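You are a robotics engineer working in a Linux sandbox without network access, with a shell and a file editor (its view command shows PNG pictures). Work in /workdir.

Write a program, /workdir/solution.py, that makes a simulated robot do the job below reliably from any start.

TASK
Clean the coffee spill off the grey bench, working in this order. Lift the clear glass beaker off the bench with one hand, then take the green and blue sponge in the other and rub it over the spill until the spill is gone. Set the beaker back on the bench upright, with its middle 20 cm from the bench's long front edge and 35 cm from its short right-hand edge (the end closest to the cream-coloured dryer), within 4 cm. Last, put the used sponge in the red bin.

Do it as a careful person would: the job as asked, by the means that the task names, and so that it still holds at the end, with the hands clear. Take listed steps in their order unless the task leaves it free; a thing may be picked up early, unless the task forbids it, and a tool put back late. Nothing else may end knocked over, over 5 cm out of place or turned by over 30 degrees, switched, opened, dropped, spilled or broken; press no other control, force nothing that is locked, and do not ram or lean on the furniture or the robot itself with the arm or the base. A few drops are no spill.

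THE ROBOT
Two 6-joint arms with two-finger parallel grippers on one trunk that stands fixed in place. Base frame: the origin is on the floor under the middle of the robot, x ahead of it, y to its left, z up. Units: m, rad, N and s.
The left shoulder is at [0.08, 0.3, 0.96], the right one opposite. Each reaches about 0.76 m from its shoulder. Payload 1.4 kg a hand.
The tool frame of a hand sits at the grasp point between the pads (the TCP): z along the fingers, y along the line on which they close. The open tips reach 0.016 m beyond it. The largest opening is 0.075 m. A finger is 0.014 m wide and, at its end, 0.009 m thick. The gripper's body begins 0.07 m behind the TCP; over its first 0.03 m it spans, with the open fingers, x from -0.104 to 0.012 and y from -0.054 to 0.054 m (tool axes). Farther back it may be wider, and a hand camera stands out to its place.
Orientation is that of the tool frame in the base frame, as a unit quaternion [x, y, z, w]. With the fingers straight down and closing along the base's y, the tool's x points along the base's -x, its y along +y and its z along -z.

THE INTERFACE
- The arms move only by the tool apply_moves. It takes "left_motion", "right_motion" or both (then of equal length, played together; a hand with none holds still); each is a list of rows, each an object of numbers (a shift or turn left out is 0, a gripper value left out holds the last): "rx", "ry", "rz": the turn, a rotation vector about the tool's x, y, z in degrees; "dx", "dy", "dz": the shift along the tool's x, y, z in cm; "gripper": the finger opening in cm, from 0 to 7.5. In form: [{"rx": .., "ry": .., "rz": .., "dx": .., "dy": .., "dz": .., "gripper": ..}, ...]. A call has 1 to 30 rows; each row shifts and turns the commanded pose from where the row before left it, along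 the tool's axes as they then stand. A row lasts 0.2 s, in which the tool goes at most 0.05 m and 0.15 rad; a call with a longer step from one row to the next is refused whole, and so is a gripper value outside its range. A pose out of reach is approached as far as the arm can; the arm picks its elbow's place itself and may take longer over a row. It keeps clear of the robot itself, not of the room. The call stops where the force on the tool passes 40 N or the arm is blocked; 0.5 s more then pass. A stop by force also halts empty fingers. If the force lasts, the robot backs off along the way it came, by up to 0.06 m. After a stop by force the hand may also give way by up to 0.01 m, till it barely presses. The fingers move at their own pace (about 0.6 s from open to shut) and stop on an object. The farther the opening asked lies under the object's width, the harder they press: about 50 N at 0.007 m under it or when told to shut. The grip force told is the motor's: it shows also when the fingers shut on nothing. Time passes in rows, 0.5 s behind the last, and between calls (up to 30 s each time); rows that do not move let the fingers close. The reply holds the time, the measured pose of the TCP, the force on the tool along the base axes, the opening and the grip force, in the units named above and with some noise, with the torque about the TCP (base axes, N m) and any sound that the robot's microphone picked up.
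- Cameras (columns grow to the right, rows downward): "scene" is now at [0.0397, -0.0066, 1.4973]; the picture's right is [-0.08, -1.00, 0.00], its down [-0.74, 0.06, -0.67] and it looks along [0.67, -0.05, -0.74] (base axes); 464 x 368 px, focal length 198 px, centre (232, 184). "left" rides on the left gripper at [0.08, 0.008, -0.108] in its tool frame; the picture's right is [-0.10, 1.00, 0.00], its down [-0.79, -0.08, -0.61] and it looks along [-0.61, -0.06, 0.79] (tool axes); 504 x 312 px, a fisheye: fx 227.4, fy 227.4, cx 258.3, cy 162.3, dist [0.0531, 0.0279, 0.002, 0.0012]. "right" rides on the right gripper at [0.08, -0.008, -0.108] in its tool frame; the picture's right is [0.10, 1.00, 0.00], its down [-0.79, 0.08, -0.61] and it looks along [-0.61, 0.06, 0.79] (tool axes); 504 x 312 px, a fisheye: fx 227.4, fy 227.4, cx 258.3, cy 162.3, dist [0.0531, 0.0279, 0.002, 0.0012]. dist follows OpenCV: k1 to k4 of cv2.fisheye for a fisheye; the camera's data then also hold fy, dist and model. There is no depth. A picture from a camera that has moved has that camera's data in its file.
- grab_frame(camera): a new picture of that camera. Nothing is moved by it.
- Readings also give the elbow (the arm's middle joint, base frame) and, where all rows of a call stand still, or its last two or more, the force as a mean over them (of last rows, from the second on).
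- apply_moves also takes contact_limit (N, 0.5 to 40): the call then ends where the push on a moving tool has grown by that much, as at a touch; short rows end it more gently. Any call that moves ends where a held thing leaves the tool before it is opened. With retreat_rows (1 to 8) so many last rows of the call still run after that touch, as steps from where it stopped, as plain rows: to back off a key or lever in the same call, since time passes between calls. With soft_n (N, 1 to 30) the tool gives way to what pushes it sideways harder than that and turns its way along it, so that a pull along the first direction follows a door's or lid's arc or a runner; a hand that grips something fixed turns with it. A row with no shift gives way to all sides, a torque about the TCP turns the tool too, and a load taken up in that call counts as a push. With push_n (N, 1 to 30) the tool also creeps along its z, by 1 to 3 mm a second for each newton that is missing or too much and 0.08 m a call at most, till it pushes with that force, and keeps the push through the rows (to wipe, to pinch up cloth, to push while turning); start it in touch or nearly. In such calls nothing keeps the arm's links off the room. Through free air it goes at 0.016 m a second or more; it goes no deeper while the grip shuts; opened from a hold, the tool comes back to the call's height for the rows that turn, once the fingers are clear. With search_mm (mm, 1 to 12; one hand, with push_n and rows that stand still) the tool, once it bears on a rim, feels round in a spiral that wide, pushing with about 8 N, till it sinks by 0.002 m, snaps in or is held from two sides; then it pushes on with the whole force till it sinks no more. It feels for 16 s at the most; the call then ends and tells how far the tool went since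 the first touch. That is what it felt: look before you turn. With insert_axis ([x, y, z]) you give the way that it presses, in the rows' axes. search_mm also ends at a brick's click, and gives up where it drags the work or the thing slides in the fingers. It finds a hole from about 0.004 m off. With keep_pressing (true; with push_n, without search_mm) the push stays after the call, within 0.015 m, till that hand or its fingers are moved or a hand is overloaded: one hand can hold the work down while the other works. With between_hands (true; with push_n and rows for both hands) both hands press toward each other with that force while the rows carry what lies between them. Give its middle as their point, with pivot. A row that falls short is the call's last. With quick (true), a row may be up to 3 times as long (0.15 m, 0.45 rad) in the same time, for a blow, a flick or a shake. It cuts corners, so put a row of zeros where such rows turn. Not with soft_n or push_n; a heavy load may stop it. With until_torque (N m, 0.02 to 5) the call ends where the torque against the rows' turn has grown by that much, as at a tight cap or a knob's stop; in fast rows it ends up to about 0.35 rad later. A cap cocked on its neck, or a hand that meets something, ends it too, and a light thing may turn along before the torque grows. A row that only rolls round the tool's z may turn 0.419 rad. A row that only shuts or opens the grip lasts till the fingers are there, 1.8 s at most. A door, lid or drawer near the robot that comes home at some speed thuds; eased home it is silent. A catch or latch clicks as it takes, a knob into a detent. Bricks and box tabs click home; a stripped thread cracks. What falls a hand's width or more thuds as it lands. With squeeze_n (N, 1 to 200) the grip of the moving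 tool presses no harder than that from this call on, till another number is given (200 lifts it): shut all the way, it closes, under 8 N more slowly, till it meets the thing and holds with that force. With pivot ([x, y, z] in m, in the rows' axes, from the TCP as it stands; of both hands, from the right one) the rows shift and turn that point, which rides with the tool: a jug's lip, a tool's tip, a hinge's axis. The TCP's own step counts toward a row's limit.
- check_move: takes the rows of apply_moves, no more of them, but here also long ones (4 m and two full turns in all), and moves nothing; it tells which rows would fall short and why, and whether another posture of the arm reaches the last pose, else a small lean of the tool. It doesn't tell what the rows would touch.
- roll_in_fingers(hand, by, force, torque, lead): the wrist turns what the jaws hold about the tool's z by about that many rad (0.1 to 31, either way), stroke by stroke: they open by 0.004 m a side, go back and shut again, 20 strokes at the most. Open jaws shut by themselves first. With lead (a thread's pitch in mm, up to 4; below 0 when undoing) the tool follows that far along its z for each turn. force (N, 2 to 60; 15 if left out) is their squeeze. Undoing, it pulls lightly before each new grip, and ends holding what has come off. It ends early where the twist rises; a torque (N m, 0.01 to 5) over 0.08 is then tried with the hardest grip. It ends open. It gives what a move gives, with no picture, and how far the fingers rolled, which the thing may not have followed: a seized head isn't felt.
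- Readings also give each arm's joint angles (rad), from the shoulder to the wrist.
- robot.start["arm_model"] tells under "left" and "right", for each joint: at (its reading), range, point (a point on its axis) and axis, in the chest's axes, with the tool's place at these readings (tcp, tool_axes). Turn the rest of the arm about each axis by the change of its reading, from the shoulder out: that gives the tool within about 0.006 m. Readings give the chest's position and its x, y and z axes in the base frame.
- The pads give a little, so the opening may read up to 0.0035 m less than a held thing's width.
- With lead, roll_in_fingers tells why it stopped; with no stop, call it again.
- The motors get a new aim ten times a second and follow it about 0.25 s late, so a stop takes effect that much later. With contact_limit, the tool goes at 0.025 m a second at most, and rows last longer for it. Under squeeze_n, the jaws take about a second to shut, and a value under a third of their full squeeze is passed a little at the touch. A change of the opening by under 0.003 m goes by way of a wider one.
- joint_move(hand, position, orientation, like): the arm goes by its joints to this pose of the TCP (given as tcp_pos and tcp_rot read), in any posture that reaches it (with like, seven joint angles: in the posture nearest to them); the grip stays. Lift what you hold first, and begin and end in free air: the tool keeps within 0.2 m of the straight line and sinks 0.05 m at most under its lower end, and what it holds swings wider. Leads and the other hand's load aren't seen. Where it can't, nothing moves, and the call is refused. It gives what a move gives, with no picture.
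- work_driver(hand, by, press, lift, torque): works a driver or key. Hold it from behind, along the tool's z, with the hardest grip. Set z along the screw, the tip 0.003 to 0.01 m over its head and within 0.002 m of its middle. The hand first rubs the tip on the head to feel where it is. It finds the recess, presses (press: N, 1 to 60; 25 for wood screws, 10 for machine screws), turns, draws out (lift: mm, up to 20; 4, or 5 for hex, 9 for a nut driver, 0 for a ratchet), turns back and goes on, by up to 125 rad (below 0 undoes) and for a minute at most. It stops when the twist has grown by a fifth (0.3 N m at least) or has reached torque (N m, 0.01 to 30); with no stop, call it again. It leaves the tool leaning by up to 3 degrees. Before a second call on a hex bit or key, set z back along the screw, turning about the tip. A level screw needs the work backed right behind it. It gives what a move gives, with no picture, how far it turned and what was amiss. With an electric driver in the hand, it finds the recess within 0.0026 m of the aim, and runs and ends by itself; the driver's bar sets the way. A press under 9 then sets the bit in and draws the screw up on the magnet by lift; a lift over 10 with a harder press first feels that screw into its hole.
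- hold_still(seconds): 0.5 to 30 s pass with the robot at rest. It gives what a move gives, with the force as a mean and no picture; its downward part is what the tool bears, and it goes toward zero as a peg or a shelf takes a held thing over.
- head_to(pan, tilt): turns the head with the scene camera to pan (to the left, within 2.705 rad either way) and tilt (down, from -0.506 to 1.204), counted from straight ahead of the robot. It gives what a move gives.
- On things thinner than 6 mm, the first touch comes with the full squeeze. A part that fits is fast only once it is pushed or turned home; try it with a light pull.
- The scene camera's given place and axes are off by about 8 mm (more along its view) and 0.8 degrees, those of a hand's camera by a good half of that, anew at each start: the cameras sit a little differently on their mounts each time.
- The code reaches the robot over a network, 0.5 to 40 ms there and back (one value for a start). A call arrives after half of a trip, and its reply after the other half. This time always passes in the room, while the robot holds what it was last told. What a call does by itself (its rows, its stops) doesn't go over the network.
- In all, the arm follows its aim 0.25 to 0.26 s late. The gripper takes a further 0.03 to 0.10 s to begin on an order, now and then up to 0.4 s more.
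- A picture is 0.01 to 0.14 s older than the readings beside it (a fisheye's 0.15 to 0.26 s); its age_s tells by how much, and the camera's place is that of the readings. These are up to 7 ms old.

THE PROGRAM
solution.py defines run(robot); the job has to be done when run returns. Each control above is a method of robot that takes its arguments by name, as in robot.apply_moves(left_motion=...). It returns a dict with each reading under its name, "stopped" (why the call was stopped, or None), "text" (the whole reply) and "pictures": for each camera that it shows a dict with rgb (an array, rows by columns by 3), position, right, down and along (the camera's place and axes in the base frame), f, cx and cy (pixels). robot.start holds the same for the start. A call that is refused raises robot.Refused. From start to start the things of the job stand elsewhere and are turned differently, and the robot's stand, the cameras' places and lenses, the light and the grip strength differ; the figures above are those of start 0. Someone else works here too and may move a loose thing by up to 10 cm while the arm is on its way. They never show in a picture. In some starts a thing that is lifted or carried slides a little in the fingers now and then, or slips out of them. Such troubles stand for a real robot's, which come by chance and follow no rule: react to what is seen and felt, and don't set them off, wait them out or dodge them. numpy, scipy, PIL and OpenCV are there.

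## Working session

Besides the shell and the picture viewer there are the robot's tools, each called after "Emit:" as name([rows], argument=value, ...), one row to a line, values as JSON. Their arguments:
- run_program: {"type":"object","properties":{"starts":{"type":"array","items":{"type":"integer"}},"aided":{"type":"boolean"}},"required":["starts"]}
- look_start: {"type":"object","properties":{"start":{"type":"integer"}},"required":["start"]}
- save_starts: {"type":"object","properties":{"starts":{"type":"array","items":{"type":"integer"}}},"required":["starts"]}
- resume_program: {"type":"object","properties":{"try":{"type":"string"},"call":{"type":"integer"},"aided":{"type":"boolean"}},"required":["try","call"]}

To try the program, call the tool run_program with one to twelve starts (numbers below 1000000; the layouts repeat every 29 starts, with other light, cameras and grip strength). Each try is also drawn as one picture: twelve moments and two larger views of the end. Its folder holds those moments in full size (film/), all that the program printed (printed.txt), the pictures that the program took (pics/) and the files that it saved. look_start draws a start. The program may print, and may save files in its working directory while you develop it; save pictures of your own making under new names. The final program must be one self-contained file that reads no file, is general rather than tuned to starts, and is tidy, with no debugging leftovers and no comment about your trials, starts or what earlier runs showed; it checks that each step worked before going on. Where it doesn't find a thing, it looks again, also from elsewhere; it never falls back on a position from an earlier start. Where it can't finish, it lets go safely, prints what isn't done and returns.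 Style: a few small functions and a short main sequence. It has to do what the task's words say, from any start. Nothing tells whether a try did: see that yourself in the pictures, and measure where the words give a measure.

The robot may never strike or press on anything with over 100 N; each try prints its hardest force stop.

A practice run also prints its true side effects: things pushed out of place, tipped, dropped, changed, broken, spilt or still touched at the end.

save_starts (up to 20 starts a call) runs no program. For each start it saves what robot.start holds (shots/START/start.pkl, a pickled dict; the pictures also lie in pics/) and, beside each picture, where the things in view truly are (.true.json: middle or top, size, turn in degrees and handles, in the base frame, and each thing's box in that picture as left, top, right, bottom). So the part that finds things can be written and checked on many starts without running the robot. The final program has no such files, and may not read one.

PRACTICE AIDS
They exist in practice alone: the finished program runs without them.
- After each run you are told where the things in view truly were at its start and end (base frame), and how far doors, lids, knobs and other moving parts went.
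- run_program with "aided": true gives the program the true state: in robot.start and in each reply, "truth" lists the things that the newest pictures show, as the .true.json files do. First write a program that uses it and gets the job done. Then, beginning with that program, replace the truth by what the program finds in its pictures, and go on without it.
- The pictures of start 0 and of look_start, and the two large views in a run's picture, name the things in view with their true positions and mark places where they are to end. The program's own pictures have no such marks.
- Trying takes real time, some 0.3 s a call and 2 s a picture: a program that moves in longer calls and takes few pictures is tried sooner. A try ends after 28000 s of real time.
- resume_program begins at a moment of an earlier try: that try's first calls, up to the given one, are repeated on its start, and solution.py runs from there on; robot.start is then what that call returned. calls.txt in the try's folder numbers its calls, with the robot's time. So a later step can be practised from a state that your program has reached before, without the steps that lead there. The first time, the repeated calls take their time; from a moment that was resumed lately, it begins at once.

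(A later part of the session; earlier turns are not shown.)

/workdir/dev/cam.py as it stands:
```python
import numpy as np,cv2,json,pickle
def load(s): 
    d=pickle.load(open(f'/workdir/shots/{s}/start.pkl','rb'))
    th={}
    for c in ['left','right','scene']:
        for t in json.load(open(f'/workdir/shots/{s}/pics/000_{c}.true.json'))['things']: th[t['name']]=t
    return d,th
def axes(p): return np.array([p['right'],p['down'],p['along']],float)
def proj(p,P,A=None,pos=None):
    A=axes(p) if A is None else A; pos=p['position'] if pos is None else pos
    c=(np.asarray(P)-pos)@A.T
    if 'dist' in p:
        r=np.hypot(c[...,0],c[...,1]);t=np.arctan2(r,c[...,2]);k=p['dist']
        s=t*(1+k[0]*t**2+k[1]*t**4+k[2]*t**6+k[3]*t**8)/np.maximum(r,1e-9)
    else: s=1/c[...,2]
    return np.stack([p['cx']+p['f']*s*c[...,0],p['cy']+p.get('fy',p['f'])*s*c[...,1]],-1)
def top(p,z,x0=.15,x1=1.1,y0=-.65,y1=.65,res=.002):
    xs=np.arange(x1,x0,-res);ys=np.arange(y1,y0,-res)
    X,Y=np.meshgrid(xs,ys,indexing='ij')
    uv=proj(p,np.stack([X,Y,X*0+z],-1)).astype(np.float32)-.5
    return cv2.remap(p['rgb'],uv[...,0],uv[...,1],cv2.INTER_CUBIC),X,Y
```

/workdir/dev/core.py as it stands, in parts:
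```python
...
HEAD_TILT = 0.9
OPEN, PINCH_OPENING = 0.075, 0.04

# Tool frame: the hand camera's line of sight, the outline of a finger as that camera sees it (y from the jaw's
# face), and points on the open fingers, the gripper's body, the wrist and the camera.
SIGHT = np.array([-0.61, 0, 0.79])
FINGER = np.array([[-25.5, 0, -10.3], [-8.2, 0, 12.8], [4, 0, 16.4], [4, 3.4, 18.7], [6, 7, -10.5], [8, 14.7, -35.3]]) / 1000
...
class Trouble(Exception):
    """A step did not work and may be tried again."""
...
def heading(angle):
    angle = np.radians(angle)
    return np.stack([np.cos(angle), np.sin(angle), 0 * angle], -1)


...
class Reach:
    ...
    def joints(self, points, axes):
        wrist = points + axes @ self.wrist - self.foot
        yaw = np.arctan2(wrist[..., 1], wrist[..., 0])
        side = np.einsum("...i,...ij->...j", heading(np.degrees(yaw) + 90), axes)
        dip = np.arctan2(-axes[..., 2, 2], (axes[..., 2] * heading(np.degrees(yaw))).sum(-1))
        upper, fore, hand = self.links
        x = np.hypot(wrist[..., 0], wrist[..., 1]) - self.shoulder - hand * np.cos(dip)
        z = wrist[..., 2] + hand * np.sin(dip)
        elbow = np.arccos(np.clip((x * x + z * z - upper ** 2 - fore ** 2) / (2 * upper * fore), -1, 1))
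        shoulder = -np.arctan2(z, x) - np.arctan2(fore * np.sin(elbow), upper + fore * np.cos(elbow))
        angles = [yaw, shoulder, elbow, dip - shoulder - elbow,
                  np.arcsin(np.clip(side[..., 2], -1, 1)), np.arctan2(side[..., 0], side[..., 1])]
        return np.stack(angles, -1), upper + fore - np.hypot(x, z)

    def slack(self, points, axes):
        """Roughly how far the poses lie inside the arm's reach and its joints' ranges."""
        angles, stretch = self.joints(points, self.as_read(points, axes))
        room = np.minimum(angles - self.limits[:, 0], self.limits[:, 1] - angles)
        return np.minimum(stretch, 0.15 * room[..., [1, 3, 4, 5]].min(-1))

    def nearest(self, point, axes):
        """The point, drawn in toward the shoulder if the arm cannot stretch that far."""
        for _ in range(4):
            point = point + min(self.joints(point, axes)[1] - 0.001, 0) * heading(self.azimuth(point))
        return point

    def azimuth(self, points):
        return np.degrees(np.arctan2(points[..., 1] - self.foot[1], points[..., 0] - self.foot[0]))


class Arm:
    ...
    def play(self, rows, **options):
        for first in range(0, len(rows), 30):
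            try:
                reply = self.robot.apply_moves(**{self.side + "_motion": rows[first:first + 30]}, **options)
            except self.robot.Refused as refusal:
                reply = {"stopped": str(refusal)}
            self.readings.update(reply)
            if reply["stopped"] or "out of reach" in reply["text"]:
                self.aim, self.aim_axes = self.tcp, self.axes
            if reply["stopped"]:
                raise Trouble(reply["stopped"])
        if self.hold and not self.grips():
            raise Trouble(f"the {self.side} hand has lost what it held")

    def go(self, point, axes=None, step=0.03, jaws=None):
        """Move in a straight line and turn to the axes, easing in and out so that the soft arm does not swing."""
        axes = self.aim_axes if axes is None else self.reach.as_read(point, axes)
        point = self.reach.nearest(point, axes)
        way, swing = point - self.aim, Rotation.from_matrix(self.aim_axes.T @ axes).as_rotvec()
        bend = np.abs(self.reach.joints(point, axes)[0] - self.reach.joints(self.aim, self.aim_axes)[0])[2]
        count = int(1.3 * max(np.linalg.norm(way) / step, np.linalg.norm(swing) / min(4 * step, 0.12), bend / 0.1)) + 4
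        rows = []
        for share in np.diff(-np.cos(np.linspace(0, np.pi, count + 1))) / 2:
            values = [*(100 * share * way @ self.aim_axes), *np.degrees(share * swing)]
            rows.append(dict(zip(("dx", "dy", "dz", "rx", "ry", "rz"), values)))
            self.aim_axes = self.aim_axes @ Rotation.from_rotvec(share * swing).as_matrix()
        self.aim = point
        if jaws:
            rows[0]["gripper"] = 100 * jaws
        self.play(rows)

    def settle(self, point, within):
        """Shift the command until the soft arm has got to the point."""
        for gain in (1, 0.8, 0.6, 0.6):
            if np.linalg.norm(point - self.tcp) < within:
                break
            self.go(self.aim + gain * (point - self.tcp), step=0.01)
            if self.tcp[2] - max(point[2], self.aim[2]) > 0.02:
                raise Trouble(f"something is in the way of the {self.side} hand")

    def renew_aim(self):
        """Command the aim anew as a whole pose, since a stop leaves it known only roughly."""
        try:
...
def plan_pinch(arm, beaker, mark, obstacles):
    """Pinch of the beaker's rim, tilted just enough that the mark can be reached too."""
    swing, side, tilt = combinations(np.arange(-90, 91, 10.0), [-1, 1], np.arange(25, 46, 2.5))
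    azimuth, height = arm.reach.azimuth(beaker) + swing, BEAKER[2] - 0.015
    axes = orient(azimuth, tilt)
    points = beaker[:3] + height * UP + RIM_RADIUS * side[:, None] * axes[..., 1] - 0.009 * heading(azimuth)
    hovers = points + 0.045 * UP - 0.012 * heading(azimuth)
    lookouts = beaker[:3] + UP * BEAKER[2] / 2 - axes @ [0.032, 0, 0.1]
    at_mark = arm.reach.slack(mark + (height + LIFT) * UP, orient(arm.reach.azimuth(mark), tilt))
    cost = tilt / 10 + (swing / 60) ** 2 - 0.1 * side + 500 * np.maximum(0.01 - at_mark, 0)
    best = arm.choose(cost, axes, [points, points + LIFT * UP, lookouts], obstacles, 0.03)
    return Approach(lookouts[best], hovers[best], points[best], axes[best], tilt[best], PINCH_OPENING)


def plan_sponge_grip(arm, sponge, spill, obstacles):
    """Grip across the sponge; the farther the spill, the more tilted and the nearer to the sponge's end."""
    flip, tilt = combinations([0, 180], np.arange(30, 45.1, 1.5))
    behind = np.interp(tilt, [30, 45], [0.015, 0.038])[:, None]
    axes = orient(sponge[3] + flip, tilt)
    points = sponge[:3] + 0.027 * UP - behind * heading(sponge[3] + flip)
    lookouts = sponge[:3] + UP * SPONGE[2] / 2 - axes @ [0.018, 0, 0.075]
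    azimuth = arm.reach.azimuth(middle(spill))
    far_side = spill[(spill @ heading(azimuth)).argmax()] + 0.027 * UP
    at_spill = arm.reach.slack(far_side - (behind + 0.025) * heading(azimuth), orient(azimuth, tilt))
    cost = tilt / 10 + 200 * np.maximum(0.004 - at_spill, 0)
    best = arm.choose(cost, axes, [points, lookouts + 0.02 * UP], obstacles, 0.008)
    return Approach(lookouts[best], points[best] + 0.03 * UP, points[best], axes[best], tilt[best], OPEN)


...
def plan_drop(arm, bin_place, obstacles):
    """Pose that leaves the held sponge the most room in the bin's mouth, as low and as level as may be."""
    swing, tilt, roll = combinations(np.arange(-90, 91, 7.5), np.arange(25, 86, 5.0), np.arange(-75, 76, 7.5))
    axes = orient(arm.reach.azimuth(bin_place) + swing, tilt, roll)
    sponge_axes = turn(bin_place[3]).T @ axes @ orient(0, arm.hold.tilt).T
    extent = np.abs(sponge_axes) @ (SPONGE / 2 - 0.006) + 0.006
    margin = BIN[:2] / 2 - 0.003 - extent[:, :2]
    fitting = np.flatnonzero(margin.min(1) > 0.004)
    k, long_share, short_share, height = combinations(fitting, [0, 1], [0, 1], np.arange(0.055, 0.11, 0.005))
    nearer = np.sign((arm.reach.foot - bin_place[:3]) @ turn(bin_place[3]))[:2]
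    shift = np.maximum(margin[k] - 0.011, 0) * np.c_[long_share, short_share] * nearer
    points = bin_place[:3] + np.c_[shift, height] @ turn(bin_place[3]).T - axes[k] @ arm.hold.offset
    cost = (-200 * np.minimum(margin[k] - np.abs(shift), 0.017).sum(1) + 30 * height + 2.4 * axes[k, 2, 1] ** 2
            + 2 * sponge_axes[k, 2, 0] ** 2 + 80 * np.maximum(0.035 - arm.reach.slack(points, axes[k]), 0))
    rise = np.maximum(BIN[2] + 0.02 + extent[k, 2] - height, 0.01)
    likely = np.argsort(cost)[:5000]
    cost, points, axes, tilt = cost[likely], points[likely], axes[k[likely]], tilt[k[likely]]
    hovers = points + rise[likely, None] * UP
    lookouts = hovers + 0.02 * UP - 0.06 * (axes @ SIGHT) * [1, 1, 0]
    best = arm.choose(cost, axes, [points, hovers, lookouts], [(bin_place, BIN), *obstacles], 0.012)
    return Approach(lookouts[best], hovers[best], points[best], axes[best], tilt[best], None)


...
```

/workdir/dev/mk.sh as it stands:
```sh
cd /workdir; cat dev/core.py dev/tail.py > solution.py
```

```bash
cd /workdir && cp dev/core.py dev/core_v4.py && python3 - <<'E'
p='dev/core.py';s=open(p).read()
def rep(a,b):
    global s
    assert s.count(a)==1,(a,s.count(a));s=s.replace(a,b)
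rep('''OPEN, PINCH_OPENING = 0.075, 0.04
''','''OPEN, PINCH_OPENING = 0.075, 0.04
UNUSED_REACH = 0.02  # an almost straight arm is not steady
''')
rep('''# Tool frame: the hand camera's line of sight, the outline''','''# Tool frame: the hand camera's place and line of sight, the outline''')
rep('''SIGHT = np.array([-0.61, 0, 0.79])''','''CAMERA, SIGHT = np.array([0.08, 0, -0.108]), np.array([-0.61, 0, 0.79])''')
rep('''upper + fore - np.hypot(x, z)
''','''upper + fore - UNUSED_REACH - np.hypot(x, z)
''')
rep('''        """Roughly how far the poses lie inside the arm's reach and its joints' ranges."""''','''        """Roughly how far the poses lie inside the arm's reach and its joints' ranges, and off its shoulder."""''')
rep('''        return np.minimum(stretch, 0.15 * room[..., [1, 3, 4, 5]].min(-1))
''','''        return np.min([stretch, 0.15 * room[..., [1, 3, 4, 5]].min(-1), self.radius(points + axes @ CAMERA) - 0.06], axis=0)
''')
rep('''min(self.joints(point, axes)[1] - 0.001, 0)''','''min(self.joints(point, axes)[1], 0)''')
rep('''    def azimuth(self, points):
''','''    def path(self, start, end, shares):
        """Points on the line from start to end, pushed outward where it would graze the shoulder."""
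        points = start + shares[:, None] * (end - start)
        radius = self.radius(points)
        wanted = np.minimum(radius[0] + shares * (radius[-1] - radius[0]), 0.28)
        return points + np.maximum(wanted - radius, 0)[:, None] * heading(self.azimuth(points))

    def radius(self, points):
        return np.linalg.norm((points - self.foot)[..., :2], axis=-1)

    def azimuth(self, points):
''')
rep('''            if reply["stopped"] or "out of reach" in reply["text"]:
                self.aim, self.aim_axes = self.tcp, self.axes
            if reply["stopped"]:
                raise Trouble(reply["stopped"])
''','''            if reply["stopped"] or "out of reach" in reply["text"]:
                missed = np.linalg.norm(self.aim - self.tcp)
                self.aim, self.aim_axes = self.tcp, self.axes
                if reply["stopped"] or missed > 0.03:
                    raise Trouble(reply["stopped"] or f"the {self.side} hand fell short of its aim")
''')
rep('''        """Move in a straight line and turn to the axes,''','''        """Move to the point and turn to the axes,''')
rep('''        way, swing = point - self.aim, Rotation.from_matrix(self.aim_axes.T @ axes).as_rotvec()
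''','''        length = 10 * np.linalg.norm(np.diff(self.reach.path(self.aim, point, np.linspace(0, 1, 11)), axis=0), axis=1).max()
        swing = Rotation.from_matrix(self.aim_axes.T @ axes).as_rotvec()
''')
rep('''max(np.linalg.norm(way) / step,''','''max(length / step,''')
rep('''        rows = []
        for share in np.diff(-np.cos(np.linspace(0, np.pi, count + 1))) / 2:
            values = [*(100 * share * way @ self.aim_axes), *np.degrees(share * swing)]
''','''        shares = np.sin(np.linspace(0, np.pi / 2, count + 1)) ** 2
        rows = []
        for shift, share in zip(np.diff(self.reach.path(self.aim, point, shares), axis=0), np.diff(shares)):
            values = [*(100 * shift @ self.aim_axes), *np.degrees(share * swing)]
''')
rep('''                raise Trouble(f"something is in the way of the {self.side} hand")
''','''                raise Trouble(f"something is in the way of the {self.side} hand")
        if np.linalg.norm(point - self.tcp) > within + 0.012:
            raise Trouble(f"the {self.side} hand does not get to its place")
''')
rep('''np.arange(-90, 91, 10.0), [-1, 1], np.arange(25, 46, 2.5))''','''np.arange(-90, 91, 10.0), [-1, 1], np.arange(25, 51, 2.5))''')
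rep('''500 * np.maximum(0.01 - at_mark, 0)''','''500 * np.maximum(0.006 - at_mark, 0)''')
rep('''np.arange(30, 45.1, 1.5))''','''np.arange(30, 48.1, 1.5))''')
rep('''80 * np.maximum(0.035 - arm.reach.slack''','''80 * np.maximum(0.015 - arm.reach.slack''')
open(p,'w').write(s)
E
python3 dev/t13.py
```

```text
 0 [ 0.58 -0.1 ] pinch r 0.36 sw  -10 t 32.5 side  1 sl 147 cl  63 | sponge r 0.39 sw   41 t 39.0 sl 149 cl  12 | drop r 0.65 sw    0 t 45 roll   0 z 0.870 m [20. 15.] sl  16 cl  14 0.7s
 1 [ 0.38 -0.05] pinch r 0.22 sw  -10 t 25.0 side  1 sl  53 cl  63 | sponge r 0.26 sw   96 t 30.0 sl  15 cl  11 | drop r 0.46 sw   60 t 30 roll  -8 z 0.870 m [21. 16.] sl  65 cl  12 0.6s
 2 [ 0.5  -0.03] pinch r 0.35 sw  -10 t 25.0 side  1 sl 122 cl  63 | sponge r 0.37 sw  -11 t 30.0 sl 152 cl  11 | drop r 0.58 sw   22 t 25 roll -68 z 0.880 m [18. 15.] sl   7 cl  12 0.5s
 3 [ 0.58 -0.01] pinch r 0.42 sw  -10 t 40.0 side  1 sl 153 cl  64 | sponge r 0.40 sw  -44 t 30.0 sl 119 cl  11 | drop r 0.59 sw   -0 t 35 roll   0 z 0.870 m [21. 16.] sl  16 cl  14 0.5s
 4 [ 0.58 -0.19] pinch r 0.49 sw  -10 t 27.5 side  1 sl  42 cl  63 | sponge r 0.42 sw  -69 t 48.0 sl  76 cl  13 | drop r 0.68 sw    0 t 50 roll  -0 z 0.865 m [21. 15.] sl   9 cl  11 0.6s
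 5 [ 0.54 -0.15] pinch r 0.36 sw  -10 t 25.0 side  1 sl 121 cl  63 | sponge r 0.48 sw  -21 t 37.5 sl 121 cl  12 | drop r 0.65 sw  -45 t 60 roll  30 z 0.890 m [18. 15.] sl  15 cl  12 0.7s
 6 [ 0.43 -0.11] pinch r 0.30 sw  -10 t 25.0 side  1 sl 121 cl  63 | sponge r 0.35 sw   50 t 30.0 sl 112 cl  11 | drop r 0.62 sw    0 t 45 roll  -0 z 0.870 m [21. 17.] sl  26 cl  13 0.6s
 7 [ 0.54 -0.15] pinch r 0.38 sw  -10 t 25.0 side  1 sl 119 cl  63 | sponge r 0.38 sw   97 t 37.5 sl   5 cl  12 | drop r 0.66 sw  -30 t 50 roll  53 z 0.895 m [22. 16.] sl  12 cl  16 0.6s
 8 [ 0.52 -0.05] pinch r 0.38 sw  -10 t 27.5 side  1 sl 129 cl  63 | sponge r 0.39 sw    8 t 30.0 sl 152 cl  11 | drop r 0.64 sw  -30 t 45 roll  60 z 0.895 m [21. 16.] sl  16 cl  15 0.7s
 9 [ 0.46 -0.01] pinch r 0.55 sw   10 t 30.0 side  1 sl  10 cl  63 | sponge r 0.37 sw   64 t 30.0 sl  89 cl  11 | drop r 0.62 sw  -45 t 55 roll  30 z 0.890 m [18. 15.] sl  21 cl  15 0.5s
10 [ 0.58 -0.09] pinch r 0.36 sw  -10 t 35.0 side  1 sl 156 cl  64 | sponge r 0.51 sw   47 t 37.5 sl  51 cl  12 | drop r 0.69 sw    8 t 55 roll  -0 z 0.875 m [20. 15.] sl   9 cl  15 0.5s
11 [ 0.55 -0.11] pinch r 0.35 sw  -10 t 27.5 side  1 sl 130 cl  63 | sponge r 0.49 sw    2 t 34.5 sl 112 cl  12 | drop r 0.73 sw   30 t 70 roll -67 z 0.905 m [19. 18.] sl  14 cl  14 0.6s
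12 [ 0.58 -0.12] pinch r 0.35 sw  -10 t 32.5 side  1 sl 147 cl  63 | sponge r 0.48 sw  -53 t 40.5 sl  79 cl  12 | drop r 0.71 sw  -30 t 70 roll  45 z 0.900 m [17. 17.] sl  30 cl  12 0.7s
13 [0.49 0.01] pinch r 0.41 sw  -10 t 27.5 side  1 sl 111 cl  63 | sponge r 0.35 sw   18 t 30.0 sl 148 cl  11 | drop r 0.63 sw   45 t 60 roll  -7 z 0.880 m [21. 16.] sl  14 cl  16 0.7s
14 [ 0.47 -0.03] pinch r 0.40 sw  -10 t 25.0 side  1 sl 115 cl  63 | sponge r 0.42 sw    6 t 30.0 sl 140 cl  11 | drop r 0.58 sw   52 t 45 roll -30 z 0.885 m [20. 15.] sl  20 cl  13 0.6s
44 [ 0.47 -0.04] pinch r 0.32 sw  -10 t 25.0 side  1 sl 122 cl  63 | sponge r 0.34 sw   33 t 30.0 sl 136 cl  11 | drop r 0.57 sw  -45 t 40 roll   0 z 0.870 m [20. 15.] sl  16 cl  13 0.8s
16 [ 0.59 -0.2 ] pinch r 0.37 sw  -10 t 30.0 side  1 sl 138 cl  63 | sponge r 0.43 sw   28 t 48.0 sl 156 cl  13 | drop r 0.59 sw    8 t 35 roll   0 z 0.860 m [20. 16.] sl  27 cl  14 0.6s
17 [0.57 0.01] pinch r 0.49 sw  -10 t 42.5 side  1 sl 108 cl  65 | sponge r 0.38 sw  -46 t 30.0 sl 118 cl  11 | drop r 0.74 sw   23 t 75 roll -68 z 0.905 m [18. 20.] sl  21 cl  13 0.8s
18 [ 0.59 -0.09] pinch r 0.50 sw  -10 t 35.0 side  1 sl  69 cl  64 | sponge r 0.45 sw  -51 t 39.0 sl 102 cl  12 | drop r 0.66 sw   15 t 50 roll   0 z 0.870 m [20. 16.] sl  13 cl  12 0.5s
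19 [ 0.57 -0.1 ] pinch r 0.58 sw  -20 t 40.0 side  1 sl   6 cl  31 | sponge r 0.37 sw   11 t 37.5 sl 157 cl  12 | drop r 0.62 sw  -45 t 50 roll  45 z 0.890 m [21. 15.] sl  23 cl  12 0.8s
20 [ 0.58 -0.09] pinch r 0.42 sw  -10 t 35.0 side  1 sl 137 cl  64 | sponge r 0.39 sw   51 t 37.5 sl 123 cl  12 | drop r 0.62 sw  -38 t 45 roll  60 z 0.890 m [19. 15.] sl  26 cl  13 0.6s
21 [ 0.44 -0.04] pinch r 0.31 sw  -10 t 25.0 side  1 sl 122 cl  63 | sponge r 0.30 sw  -47 t 30.0 sl 115 cl  11 | drop r 0.60 sw  -30 t 35 roll  53 z 0.885 m [20. 14.] sl  17 cl  12 0.7s
22 [ 0.53 -0.14] pinch r 0.35 sw  -10 t 25.0 side  1 sl 122 cl  63 | sponge r 0.50 sw  -58 t 34.5 sl  36 cl  12 | drop r 0.63 sw   45 t 55 roll -30 z 0.890 m [18. 15.] sl  15 cl  14 0.7s
23 [ 0.47 -0.1 ] pinch r 0.43 sw    0 t 25.0 side  1 sl  94 cl  41 | sponge r 0.33 sw  -68 t 30.0 sl  83 cl  11 | drop r 0.50 sw  -60 t 30 roll  -7 z 0.870 m [22. 16.] sl  18 cl  12 0.6s
24 [0.54 0.06] pinch r 0.35 sw  -10 t 42.5 side  1 sl 161 cl  65 | sponge r 0.35 sw   41 t 30.0 sl 126 cl  11 | drop r 0.56 sw  -30 t 30 roll   0 z 0.870 m [21. 15.] sl  13 cl  15 0.7s
25 [ 0.59 -0.  ] pinch r 0.37 sw  -10 t 45.0 side  1 sl 181 cl  65 | sponge r 0.37 sw  -56 t 31.5 sl 104 cl  11 | drop r 0.54 sw   -8 t 25 roll   0 z 0.865 m [20. 15.] sl  22 cl  12 0.7s
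26 [ 0.53 -0.04] pinch r 0.34 sw  -10 t 30.0 side  1 sl 138 cl  63 | sponge r 0.43 sw    9 t 30.0 sl 132 cl  11 | drop r 0.69 sw  -30 t 65 roll   8 z 0.880 m [21. 16.] sl  13 cl  15 0.7s
27 [ 0.42 -0.06] pinch r 0.35 sw  -10 t 25.0 side  1 sl 122 cl  63 | sponge r 0.38 sw   86 t 30.0 sl  46 cl  11 | drop r 0.53 sw  -15 t 30 roll   8 z 0.870 m [22. 16.] sl  45 cl  12 0.6s
28 [0.43 0.01] pinch r 0.33 sw  -10 t 25.0 side  1 sl 122 cl  63 | sponge r 0.43 sw   38 t 30.0 sl 109 cl  11 | drop r 0.45 sw  -15 t 30 roll   0 z 0.870 m [21. 15.] sl 125 cl  15 0.7s
```

```bash
cd /workdir && sh dev/mk.sh && cat dev/summ.py
```

```text
import json,glob,pickle,os
import numpy as np
names=set()
for s in sorted(int(x) for x in os.listdir('shots')):
    if not os.path.exists(f'shots/{s}/start.pkl'): continue
    d=pickle.load(open(f'shots/{s}/start.pkl','rb'))
    th={}
    for c in ['left','right','scene']:
        for t in json.load(open(f'shots/{s}/pics/000_{c}.true.json'))['things']: th[t['name']]=t
    names|=set(th)
    def g(n,k='centre'):
        return th[n].get(k) if n in th else None
    c=np.array(g('sponge','corners'))
    e1=c[1]-c[0];e2=c[2]-c[1]
    if np.hypot(*e1[:2])<np.hypot(*e2[:2]): e1,e2=e2,e1
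    print(s,'L',np.round(d['left_tcp_pos'],2),'R',np.round(d['right_tcp_pos'],2),'bk',g('lab beaker')[:2] if g('lab beaker') else None,g('lab beaker','yaw'),g('lab beaker','size'),'sp',g('sponge'),round(np.degrees(np.arctan2(e1[1],e1[0]))%180),np.round([np.hypot(*e1[:2]),np.hypot(*e2[:2])],3),'bin',g('reject bin'),g('reject bin','yaw'),'br',g('antistatic brush'),'pass',g('pass bin'), g('pass bin','yaw'))
print(names)
```

Emit:
run_program(starts=[11,1,4,16,25], aided=true)

```text
start 11: the program ran to its end; ended at 283 s after 137 calls; force stops 0; side effects: none; picture: runs/018_start11/film.png
truly, at the start (base frame, m): lab beaker middle [0.409, -0.286, 0.847], turned -83.0 degrees; sponge middle [0.456, 0.018, 0.816]; reject bin middle [0.782, 0.219, 0.825], turned -13.0 degrees; pass bin middle [0.74, 0.515, 0.825], turned -90.0 degrees
truly, at the end (base frame, m): lab beaker middle [0.573, -0.095, 0.847], turned -44.0 degrees; sponge middle [0.464, 0.016, 0.816]; check bench top top [0.8, 0.775, 0.8], turned -90.0 degrees; reject bin middle [0.782, 0.219, 0.825], turned -13.0 degrees
truly, parts that move: alcohol spray bottle trigger turns from 0 (shut) to 20 (open) degrees: -0 at the start, -0 to -0 on the way, -0 at the end; dryer drawer slides from 0 (shut) to 160 (open) mm: 0 at the start, 0 to 0 on the way, 0 at the end; dryer power switch turns from 0 (shut) to 90 (open) degrees: 0 at the start, 0 to 0 on the way, 0 at the end; dryer heat switch turns from 0 (shut) to 90 (open) degrees: 0 at the start, 0 to 0 on the way, 0 at the end; press lever turns from 0 (shut) to 65 (open) degrees: -0 at the start, -0 to -0 on the way, -0 at the end; parts scale tare button slides from 0 (shut) to 2 (open) mm: -0 at the start, -0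 to -0 on the way, -0 at the end
, -7.]))
       find_bin [ 0.7525  0.2029  0.8    80.7897]
       find_bin [ 0.7525  0.2029  0.8    80.7897]
       find_bottle [ 0.7474 -0.3583  0.8     0.    ]
       plan_drop [0.7427 0.1851 0.9068] az 30 tilt 75.0 roll -67 slack 0.021
122 t250.6 bin_sponge>close_in>go l n21 tcp [0.7155 0.1327 0.9393] err [-2.  2.  3.] w 0.0476 g 3.8 F [-6.7, 3.5, 0.0] 
124 bin_sponge>close_in>look grab_frame {'camera': 'left'}
        TRUE sponge [0.726, 0.167, 0.953] None None ('held', array([10., 34., 14.]), 'read-true', array([  7.,  -8., -15.]))
       find_lean [-2.3 -4.9 -2. ]
       find_bin [ 0.7999  0.2203  0.7817 76.791 ]
       plan_drop [0.7778 0.1979 0.8904] az 16 tilt 75.0 roll -75 slack 0.013
125 t254.3 bin_sponge>close_in>go l n6 tcp [0.7405 0.1486 0.9279] err [-1. -2.  8.] w 0.0476 g 4.0 F [0.4, -1.8, 0.9] 
127 bin_sponge>close_in>look grab_frame {'camera': 'left'}
        TRUE sponge [0.754, 0.175, 0.944] None None ('held', array([13., 26., 16.]), 'read-true', array([  9.,  -4., -20.]))
       find_lean [-1.8 -5.2 -2. ]
       find_bin [ 0.8032  0.2225  0.7763 77.1413]
bin_sponge: no free pose within reach of the left arm
128 t263.0 persist>let_go>go l n30 tcp [0.4536 0.0563 0.8683] err [17. 10. -7.] w 0.0442 g 4.2 F [2.0, -0.5, -3.6] 
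129 t264.8 persist>let_go>go l n6 tcp [0.4352 0.0482 0.868 ] err [-1.  2. -8.] w 0.0442 g 3.8 F [0.3, -0.8, -2.2] 
130 t266.7 let_go>put_down>go l n7 tcp [0.4368 0.0462 0.8395] err [1. 0. 4.] w 0.0442 g 4.0 F [-0.1, -0.1, 2.0] 
131 t268.0 let_go>put_down>go l n4 tcp [0.4365 0.0461 0.8393] err [1. 0. 4.] w 0.0442 g 3.6 F [0.4, -0.1, 1.3] 
132 t270.5 let_go>put_down>go l n10 tcp [0.4404 0.0427 0.8152] err [ 5. -3. 12.] w 0.0446 g 4.7 F [0.3, -0.2, 5.3] 
133 t271.9 put_down>release>set_jaws l n3 tcp [0.4397 0.0427 0.8134] err [ 4. -3. 10.] w 0.0745 g 0.0 F [-0.5, 0.0, 3.1] 
134 t274.6 let_go>put_down>go l n11 tcp [0.4338 0.0465 0.8858] err [-2.  1. -8.] w 0.0745 g 0.1 F [-0.1, 1.0, -2.5] 
135 t276.5 park>rise>go l n7 tcp [0.4335 0.0463 0.9413] err [-2.  1. -9.] w 0.0745 g 0.0 F [-2.0, 2.3, -4.0] 
136 t282.0 let_go>park>go l n25 tcp [0.201  0.5772 0.9802] err [ 1. -3.  0.] w 0.0745 g 0.0 F [-2.0, -2.5, -2.0] 
137 t283.4 let_go>park>go r n4 tcp [ 0.2004 -0.5798  0.9807] err [0. 0. 1.] w 0.0749 g 0.1 F [0.4, 0.6, 0.7] 
Not done: putting the sponge in the red bin
shift [0.007 0.009 0.    0.   ] mounts [array([-0.0033, -0.0033,  0.0048]), array([0.0006, 0.003 , 0.0078])] lean [-0.6691 -5.5052 -2.0054] [ 1.7745  2.2962 -2.5783]

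start 1: the program ran to its end; ended at 185 s after 89 calls; force stops 0; side effects: none; picture: runs/018_start1/film.png
truly, at the start (base frame, m): lab beaker middle [0.236, -0.171, 0.847], turned 53.0 degrees; sponge middle [0.3, 0.201, 0.816]; reject bin middle [0.518, 0.249, 0.825], turned -31.0 degrees; antistatic brush middle [0.446, -0.15, 0.817], turned -20.0 degrees; alcohol spray bottle middle [0.55, -0.32, 0.912], turned 110.0 degrees; alcohol spray bottle trigger middle [0.56, -0.349, 0.98], turned to -0.0 degrees (shut 0.0, open 20.0); pass bin middle [0.54, 0.565, 0.825], turned -90.0 degrees; dryer power switch middle [0.73, 0.145, 0.956], turned to 0.0 degrees (shut 0.0, open 90.0); dryer drawer middle [0.715, 0.06, 0.849], slid to 0.0 (shut 0.0, open 0.16); dryer heat switch middle [0.73, 0.06, 0.956], turned to 0.0 degrees (shut 0.0, open 90.0)
truly, at the end (base frame, m): lab beaker middle [0.392, -0.052, 0.847], turned 52.0 degrees; sponge middle [0.52, 0.253, 0.82]; check bench top top [0.6, 0.825, 0.8], turned -90.0 degrees; reject bin middle [0.518, 0.249, 0.825], turned -31.0 degrees; press ram middle [0.535, 0.731, 0.968], slid to -0.0 (shut 0.0, open 0.031); press lever middle [0.548, 0.69, 1.078], turned to -0.0 degrees (shut 0.0, open 65.0); pass bin middle [0.54, 0.565, 0.825], turned -90.0 degrees; alcohol spray bottle trigger middle [0.56, -0.349, 0.98], turned to -0.0 degrees (shut 0.0, open 20.0); alcohol spray bottle middle [0.55, -0.32, 0.912], turned 110.0 degrees
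truly, parts that move: alcohol spray bottle trigger turns from 0 (shut) to 20 (open) degrees: -0 at the start, -0 to -0 on the way, -0 at the end; dryer power switch turns from 0 (shut) to 90 (open) degrees: 0 at the start, 0 to 0 on the way, 0 at the end; dryer drawer slides from 0 (shut) to 160 (open) mm: 0 at the start, 0 to 0 on the way, 0 at the end; dryer heat switch turns from 0 (shut) to 90 (open) degrees: 0 at the start, 0 to 0 on the way, 0 at the end; press ram slides from 0 (shut) to 31 (open) mm: -0 at the start, -0 to -0 on the way, -0 at the end; press lever turns from 0 (shut) to 65 (open) degrees: -0 at the start, -0 to -0 on the way, -0 at the end; parts scale tare button slides from 0 (shut) to 2 (open) mm: -0 at the start, -0 to -0 on the way, -0 at the end
    find_beaker [ 0.394 -0.056  0.8    0.   ]
 75 bin_sponge>search>views grab_frame {'camera': 'scene'}
       find_bin [ 0.5223  0.2483  0.8    59.4321]
       find_bin [ 0.5223  0.2483  0.8    59.4321]
       find_bottle [ 0.5661 -0.3094  0.8     0.    ]
       plan_drop [0.5127 0.2447 0.8807] az 55 tilt 30.0 roll -8 slack 0.060
 76 t165.9 bin_sponge>close_in>go l n17 tcp [0.4834 0.1988 0.9313] err [-1.  2.  1.] w 0.0465 g 4.3 F [-6.9, 3.5, -1.8] 
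 77 t167.2 bin_sponge>close_in>go l n4 tcp [0.4853 0.1978 0.9238] err [1. 1. 5.] w 0.0465 g 4.1 F [-0.3, 0.0, 1.2] 
 79 bin_sponge>close_in>look grab_frame {'camera': 'left'}
        TRUE sponge [0.495, 0.211, 0.908] None None ('held', array([ 10.,  13., -16.]), 'read-true', array([-2., -2.,  5.]))
       find_lean [-0.6 -3.4  0.6]
       find_bin [ 0.5202  0.2545  0.7959 59.6743]
       plan_drop [0.5139 0.2434 0.8778] az 62 tilt 25.0 roll -0 slack 0.036
 80 t171.1 bin_sponge>close_in>go l n7 tcp [0.5118 0.2431 0.8985] err [-2. -0.  1.] w 0.0465 g 4.2 F [-10.0, 2.1, -2.0] 
 82 bin_sponge>close_in>look grab_frame {'camera': 'left'}
        TRUE sponge [0.519, 0.255, 0.881] None None ('held', array([  7.,  12., -17.]), 'read-true', array([-1., -1.,  5.]))
       find_lean [-0.2 -3.5  0.3]
       find_bin [ 0.52    0.2544  0.7971 59.3095]
 83 t174.2 bin_sponge>settle>go l n6 tcp [0.5163 0.2433 0.8833] err [ 1. -0.  5.] w 0.0465 g 4.3 F [-1.8, 0.0, 1.0] 
 84 t175.6 bin_sponge>settle>go l n4 tcp [0.5136 0.2438 0.8767] err [-0.  0.  2.] w 0.0465 g 4.1 F [1.7, -0.9, 0.5] 
 85 t176.9 bin_sponge>release>set_jaws l n3 tcp [0.5137 0.2433 0.8766] err [ 0. -0.  2.] w 0.0746 g 0.1 F [1.2, 0.1, 1.3] 
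 86 t178.8 persist>bin_sponge>go l n7 tcp [0.512  0.2449 0.915 ] err [ -2.   1. -10.] w 0.0746 g 0.0 F [0.1, 0.7, -2.0] 
 87 t180.3 park>rise>go l n5 tcp [0.5119 0.2444 0.9442] err [-2.  1. -6.] w 0.0746 g 0.1 F [-1.4, -0.5, -2.4] 
 88 t184.5 bin_sponge>park>go l n18 tcp [0.2005 0.58   0.9807] err [1. 0. 1.] w 0.0746 g 0.2 F [-0.2, -4.8, -2.4] 
 89 bin_sponge>search>views grab_frame {'camera': 'scene'}
        TRUE sponge [0.52, 0.253, 0.82] None None
       find_bin [ 0.522   0.2484  0.8    59.3648]
       find_filled_bin [ 0.522   0.2484  0.8    59.3648]
       find_bin [ 0.522   0.2484  0.8    59.3648]
       find_bottle [ 0.5661 -0.3094  0.8     0.    ]
shift [-0.002  0.008  0.     0.   ] mounts [array([-0.0017,  0.0008, -0.0012]), array([-0.0041,  0.0034,  0.0041])] lean [ 0.2594 -3.471   0.2865] [ 4.4542  1.5441 -3.1513]

start 4: the program ran to its end; ended at 185 s after 92 calls; force stops 0; side effects: none; picture: runs/018_start4/film.png
truly, at the start (base frame, m): lab beaker middle [0.551, -0.256, 0.847], turned 44.0 degrees; sponge middle [0.413, 0.08, 0.816]; reject bin middle [0.741, 0.231, 0.825], turned 87.0 degrees; antistatic brush middle [0.72, -0.272, 0.817], turned -20.0 degrees; pass bin middle [0.74, 0.415, 0.825], turned -90.0 degrees; alcohol spray bottle middle [0.75, -0.47, 0.912], turned 110.0 degrees; alcohol spray bottle trigger middle [0.76, -0.499, 0.98], turned to -0.0 degrees (shut 0.0, open 20.0); press ram middle [0.735, 0.581, 0.968], slid to -0.0 (shut 0.0, open 0.031)
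truly, at the end (base frame, m): lab beaker middle [0.581, -0.198, 0.847], turned 48.0 degrees; sponge middle [0.752, 0.23, 0.82]; reject bin middle [0.741, 0.231, 0.825], turned 87.0 degrees
truly, parts that move: alcohol spray bottle trigger turns from 0 (shut) to 20 (open) degrees: -0 at the start, -0 to -0 on the way, -0 at the end; press ram slides from 0 (shut) to 31 (open) mm: -0 at the start, -0 to -0 on the way, -0 at the end; press lever turns from 0 (shut) to 65 (open) degrees: -0 at the start, -0 to -0 on the way, -0 at the end; dryer start button slides from 0 (shut) to 4 (open) mm: -0 at the start, -0 to -0 on the way, -0 at the end; dryer drawer slides from 0 (shut) to 160 (open) mm: 0 at the start, 0 to 0 on the way, 0 at the end; dryer heat switch turns from 0 (shut) to 90 (open) degrees: 0 at the start, 0 to 0 on the way, 0 at the end; dryer power switch turns from 0 (shut) to 90 (open) degrees: 0 at the start, 0 to 0 on the way, 0 at the end; parts scale tare button slides from 0 (shut) to 2 (open) mm: -0 at the start, -0 to -0 on the way, -0 at the end
] None None ('held', array([ 44.,  16., -18.]), 'read-true', array([-9., -3.,  9.]))
       find_beaker [ 0.584 -0.184  0.8    0.   ]
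 79 bin_sponge>search>views grab_frame {'camera': 'scene'}
       find_bin [  0.7388   0.244    0.8    179.4488]
       find_bin [  0.7388   0.244    0.8    179.4488]
       find_bottle [ 0.7678 -0.4359  0.8     0.    ]
       plan_drop [0.6942 0.2328 0.8774] az 2 tilt 50.0 roll 0 slack 0.023
 80 t165.6 bin_sponge>close_in>go l n15 tcp [0.6333 0.2328 0.9295] err [-1.  2. -1.] w 0.0362 g 3.6 F [-5.8, 1.4, -0.4] 
 81 t166.9 bin_sponge>close_in>go l n4 tcp [0.6346 0.2324 0.919 ] err [0. 2. 4.] w 0.0362 g 4.2 F [5.7, -0.4, 2.5] 
 83 bin_sponge>close_in>look grab_frame {'camera': 'left'}
        TRUE sponge [0.683, 0.238, 0.901] None None ('held', array([ 49.,   6., -17.]), 'read-true', array([-11.,  -5.,   9.]))
       find_lean [ 0.4  0.3 -0.6]
       find_bin [  0.7471   0.2273   0.8006 176.5549]
       plan_drop [0.7092 0.2313 0.8746] az -6 tilt 55.0 roll 0 slack 0.028
 84 t171.4 bin_sponge>close_in>go l n9 tcp [0.7073 0.2302 0.8966] err [-2. -1.  1.] w 0.0362 g 3.9 F [-13.6, 1.3, -0.9] 
 86 bin_sponge>close_in>look grab_frame {'camera': 'left'}
        TRUE sponge [0.757, 0.227, 0.883] None None ('held', array([ 50.,  -3., -14.]), 'read-true', array([-12.,  -1.,  10.]))
       find_lean [0.4 0.9 0.6]
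       find_bin [ 0.7448  0.2314  0.8008 -2.3142]
 87 t174.6 bin_sponge>settle>go l n6 tcp [0.7082 0.2337 0.879 ] err [-1. -3.  6.] w 0.0362 g 3.6 F [-1.8, -1.4, 0.8] 
 88 t176.1 bin_sponge>release>set_jaws l n3 tcp [0.7086 0.2338 0.8794] err [-0. -3.  6.] w 0.0750 g 0.0 F [0.4, -0.1, 1.2] 
 89 t178.1 persist>bin_sponge>go l n7 tcp [0.7059 0.2343 0.9058] err [ -3.  -2. -18.] w 0.0750 g 0.0 F [-0.4, 0.0, -2.3] 
 90 t179.6 park>rise>go l n5 tcp [0.7064 0.235  0.9325] err [ -2.  -1. -17.] w 0.0750 g 0.1 F [-2.2, -0.4, -2.2] 
 91 t184.7 bin_sponge>park>go l n23 tcp [0.2018 0.579  0.9787] err [ 2. -1. -1.] w 0.0750 g 0.0 F [0.6, -2.4, -1.5] 
 92 bin_sponge>search>views grab_frame {'camera': 'scene'}
        TRUE sponge [0.752, 0.23, 0.82] None None
       find_bin [  0.7387   0.244    0.8    179.6505]
       find_filled_bin [  0.7387   0.244    0.8    179.6505]
       find_bin [  0.7387   0.244    0.8    179.6505]
       find_bottle [ 0.7678 -0.4408  0.8     0.    ]
shift [-0.007 -0.01   0.     0.   ] mounts [array([ 0.0027, -0.0017, -0.0082]), array([-0.0094, -0.0011,  0.0054])] lean [0.3133 0.9028 0.573 ] [-1.0033  1.294   4.5837]

start 16: the program ran to its end; ended at 178 s after 88 calls; force stops 0; side effects: none; picture: runs/018_start16/film.png
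truly, at the start (base frame, m): lab beaker middle [0.434, -0.287, 0.847], turned 170.0 degrees; sponge middle [0.446, 0.118, 0.816]; reject bin middle [0.627, 0.139, 0.825], turned 83.0 degrees; pass bin middle [0.74, 0.415, 0.825], turned -90.0 degrees; press ram middle [0.735, 0.581, 0.968], slid to -0.0 (shut 0.0, open 0.031); antistatic brush middle [0.654, -0.3, 0.817], turned -20.0 degrees
truly, at the end (base frame, m): lab beaker middle [0.584, -0.198, 0.847], turned 171.0 degrees; sponge middle [0.628, 0.137, 0.82]; reject bin middle [0.627, 0.139, 0.825], turned 83.0 degrees
truly, parts that move: press ram slides from 0 (shut) to 31 (open) mm: -0 at the start, -0 to -0 on the way, -0 at the end; press lever turns from 0 (shut) to 65 (open) degrees: -0 at the start, -0 to -0 on the way, -0 at the end; alcohol spray bottle trigger turns from 0 (shut) to 20 (open) degrees: -0 at the start, -0 to -0 on the way, -0 at the end; dryer drawer slides from 0 (shut) to 160 (open) mm: 0 at the start, 0 to 0 on the way, 0 at the end; dryer power switch turns from 0 (shut) to 90 (open) degrees: 0 at the start, 0 to 0 on the way, 0 at the end; dryer heat switch turns from 0 (shut) to 90 (open) degrees: 0 at the start, 0 to 0 on the way, 0 at the end; dryer start button slides from 0 (shut) to 4 (open) mm: -0 at the start, -0 to -0 on the way, -0 at the end
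456, 0.894] None None ('held', array([ 40.,  10., -23.]), 'read-true', array([-7.,  3., 12.]))
       find_beaker [ 0.592 -0.196  0.8    0.   ]
 75 bin_sponge>search>views grab_frame {'camera': 'scene'}
       find_bin [  0.6365   0.1412   0.8    175.2075]
       find_bin [  0.6365   0.1412   0.8    175.2075]
       find_bottle [ 0.784  -0.4545  0.8     0.    ]
       plan_drop [0.5935 0.1446 0.881 ] az -1 tilt 30.0 roll 8 slack 0.021
 76 t159.5 bin_sponge>close_in>go l n17 tcp [0.5366 0.1529 0.9439] err [-2.  3.  4.] w 0.0391 g 3.2 F [-3.0, 2.5, -2.1] 
 78 bin_sponge>close_in>look grab_frame {'camera': 'left'}
        TRUE sponge [0.574, 0.152, 0.91] None None ('held', array([ 37.,  -1., -34.]), 'read-true', array([-6., -1., 13.]))
       find_lean [ 2.   1.2 -2.3]
       find_bin [  0.6298   0.1348   0.7992 173.1945]
       plan_drop [0.5973 0.1387 0.8774] az -9 tilt 35.0 roll 0 slack 0.041
 79 t163.8 bin_sponge>close_in>go l n8 tcp [0.5929 0.1395 0.9142] err [-4.  1.  2.] w 0.0391 g 4.2 F [-7.7, 1.7, -1.4] 
 81 bin_sponge>close_in>look grab_frame {'camera': 'left'}
        TRUE sponge [0.632, 0.134, 0.883] None None ('held', array([ 39.,  -6., -31.]), 'read-true', array([-7.,  2., 13.]))
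       find_lean [ 2.6  1.2 -2.6]
       find_bin [  0.6298   0.138    0.8004 172.8282]
 82 t167.2 bin_sponge>settle>go l n8 tcp [0.6006 0.1409 0.8846] err [-1. -0.  9.] w 0.0391 g 3.8 F [2.8, -1.3, 2.4] 
 83 t168.5 bin_sponge>settle>go l n4 tcp [0.5971 0.142  0.8745] err [-2.  0.  3.] w 0.0391 g 3.7 F [1.5, -1.2, 2.5] 
 84 t169.9 bin_sponge>release>set_jaws l n3 tcp [0.5971 0.1421 0.8743] err [-2.  0.  3.] w 0.0748 g 0.0 F [-0.6, 0.3, 0.5] 
 85 t171.8 persist>bin_sponge>go l n7 tcp [0.5969 0.1424 0.9105] err [ -2.   1. -11.] w 0.0748 g 0.0 F [-0.2, -1.5, -2.6] 
 86 t173.3 park>rise>go l n5 tcp [0.598  0.1414 0.9452] err [-1. -0. -5.] w 0.0748 g 0.1 F [-2.9, 0.6, -1.8] 
 87 t178.4 bin_sponge>park>go l n23 tcp [0.1998 0.5787 0.9811] err [-0. -1.  1.] w 0.0748 g 0.1 F [-1.9, -3.6, -2.0] 
 88 bin_sponge>search>views grab_frame {'camera': 'scene'}
        TRUE sponge [0.628, 0.137, 0.82] None None
       find_bin [ 0.6361  0.14    0.8    -5.9703]
       find_filled_bin [ 0.6361  0.14    0.8    -5.9703]
       find_bin [ 0.6361  0.14    0.8    -5.9703]
       find_bottle [ 0.784  -0.4544  0.8     0.    ]
shift [-0.012  0.002  0.     0.   ] mounts [array([-0.0021, -0.0032,  0.0032]), array([-0.0041, -0.0006,  0.0019])] lean [ 2.0999  1.915  -2.5783] [-1.3738  1.2156  2.5783]

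start 25: the program ran to its end; ended at 212 s after 110 calls; force stops 0; side effects: none; picture: runs/018_start25/film.png
truly, at the start (base frame, m): lab beaker middle [0.42, -0.224, 0.847], turned 124.0 degrees; sponge middle [0.427, 0.235, 0.816]; check bench top top [0.8, 0.875, 0.8], turned -90.0 degrees; reject bin middle [0.596, 0.292, 0.825], turned 84.0 degrees; antistatic brush middle [0.629, -0.1, 0.817], turned -20.0 degrees; alcohol spray bottle middle [0.75, -0.27, 0.912], turned 110.0 degrees
truly, at the end (base frame, m): lab beaker middle [0.572, 0.005, 0.847], turned 140.0 degrees; sponge middle [0.6, 0.293, 0.82]; reject bin middle [0.596, 0.292, 0.825], turned 84.0 degrees
truly, parts that move: alcohol spray bottle trigger turns from 0 (shut) to 20 (open) degrees: -0 at the start, -0 to -0 on the way, -0 at the end; dryer drawer slides from 0 (shut) to 160 (open) mm: 0 at the start, 0 to 0 on the way, 0 at the end; dryer heat switch turns from 0 (shut) to 90 (open) degrees: 0 at the start, 0 to 0 on the way, 0 at the end; dryer power switch turns from 0 (shut) to 90 (open) degrees: 0 at the start, 0 to 0 on the way, 0 at the end; parts scale tare button slides from 0 (shut) to 2 (open) mm: -0 at the start, -0 to -0 on the way, -0 at the end; press ram slides from 0 (shut) to 31 (open) mm: -0 at the start, -0 to -0 on the way, -0 at the end; press lever turns from 0 (shut) to 65 (open) degrees: -0 at the start, -0 to -0 on the way, -0 at the end
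e [0.541, 0.462, 0.899] None None ('held', array([ 20.,   6., -16.]), 'read-true', array([-4., -3.,  4.]))
       find_beaker [0.582 0.006 0.8   0.   ]
 97 bin_sponge>search>views grab_frame {'camera': 'scene'}
       find_bin [ 0.6072  0.2897  0.8    -4.8048]
       find_bin [ 0.6072  0.2897  0.8    -4.8048]
       find_bottle [ 0.7835 -0.2408  0.8     0.    ]
       plan_drop [0.5752 0.289  0.8782] az -1 tilt 25.0 roll 0 slack 0.025
 98 t194.1 bin_sponge>close_in>go l n11 tcp [0.5213 0.2918 0.9251] err [-1.  1.  2.] w 0.0477 g 3.6 F [-4.6, 0.7, 0.0] 
100 bin_sponge>close_in>look grab_frame {'camera': 'left'}
        TRUE sponge [0.539, 0.291, 0.907] None None ('held', array([ 18.,  -1., -18.]), 'read-true', array([-4., -2.,  5.]))
       find_lean [-2.1 -1.7  0.3]
       find_bin [  0.5993   0.2887   0.796  173.1986]
       plan_drop [0.5846 0.2929 0.8779] az -9 tilt 30.0 roll 0 slack 0.040
101 t198.4 bin_sponge>close_in>go l n8 tcp [0.5811 0.2928 0.8975] err [-3. -0.  3.] w 0.0477 g 3.9 F [-4.6, 0.4, 1.1] 
103 bin_sponge>close_in>look grab_frame {'camera': 'left'}
        TRUE sponge [0.6, 0.29, 0.881] None None ('held', array([ 19.,  -3., -17.]), 'read-true', array([-4., -2.,  5.]))
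       find_lean [-1.8 -2.  -0.9]
       find_bin [ 0.5999  0.2902  0.7959 -7.8906]
104 t201.5 bin_sponge>settle>go l n6 tcp [0.5888 0.2935 0.8818] err [ 0. -1.  7.] w 0.0477 g 3.9 F [-6.3, -0.1, -0.1] 
105 t202.8 bin_sponge>settle>go l n4 tcp [0.5866 0.2942 0.8744] err [ 1. -1.  3.] w 0.0477 g 3.8 F [4.8, -0.1, 1.7] 
106 t204.2 bin_sponge>release>set_jaws l n3 tcp [0.5865 0.2944 0.8742] err [ 1. -1.  2.] w 0.0745 g 0.1 F [1.9, -0.9, 0.1] 
107 t206.1 persist>bin_sponge>go l n7 tcp [0.5846 0.2942 0.912 ] err [ -1.  -1. -10.] w 0.0745 g 0.1 F [-0.5, 0.2, -1.4] 
108 t207.7 park>rise>go l n5 tcp [0.5859 0.2946 0.943 ] err [ 0. -1. -7.] w 0.0745 g 0.0 F [-1.2, 0.1, -3.0] 
109 t212.0 bin_sponge>park>go l n19 tcp [0.203  0.5774 0.9796] err [ 3. -3. -0.] w 0.0745 g 0.1 F [-1.7, -2.6, -3.8] 
110 bin_sponge>search>views grab_frame {'camera': 'scene'}
        TRUE sponge [0.6, 0.293, 0.82] None None
       find_bin [  0.6072   0.2901   0.8    175.2387]
       find_filled_bin [  0.6072   0.2901   0.8    175.2387]
       find_bin [  0.6072   0.2901   0.8    175.2387]
       find_bottle [ 0.7835 -0.2408  0.8     0.    ]
shift [-0.018 -0.003  0.     0.   ] mounts [array([ 0.0013, -0.0009, -0.0016]), array([0.0012, 0.0009, 0.0034])] lean [-1.7494 -2.0211 -0.8594] [-4.2724 -1.9046  3.1513]
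```

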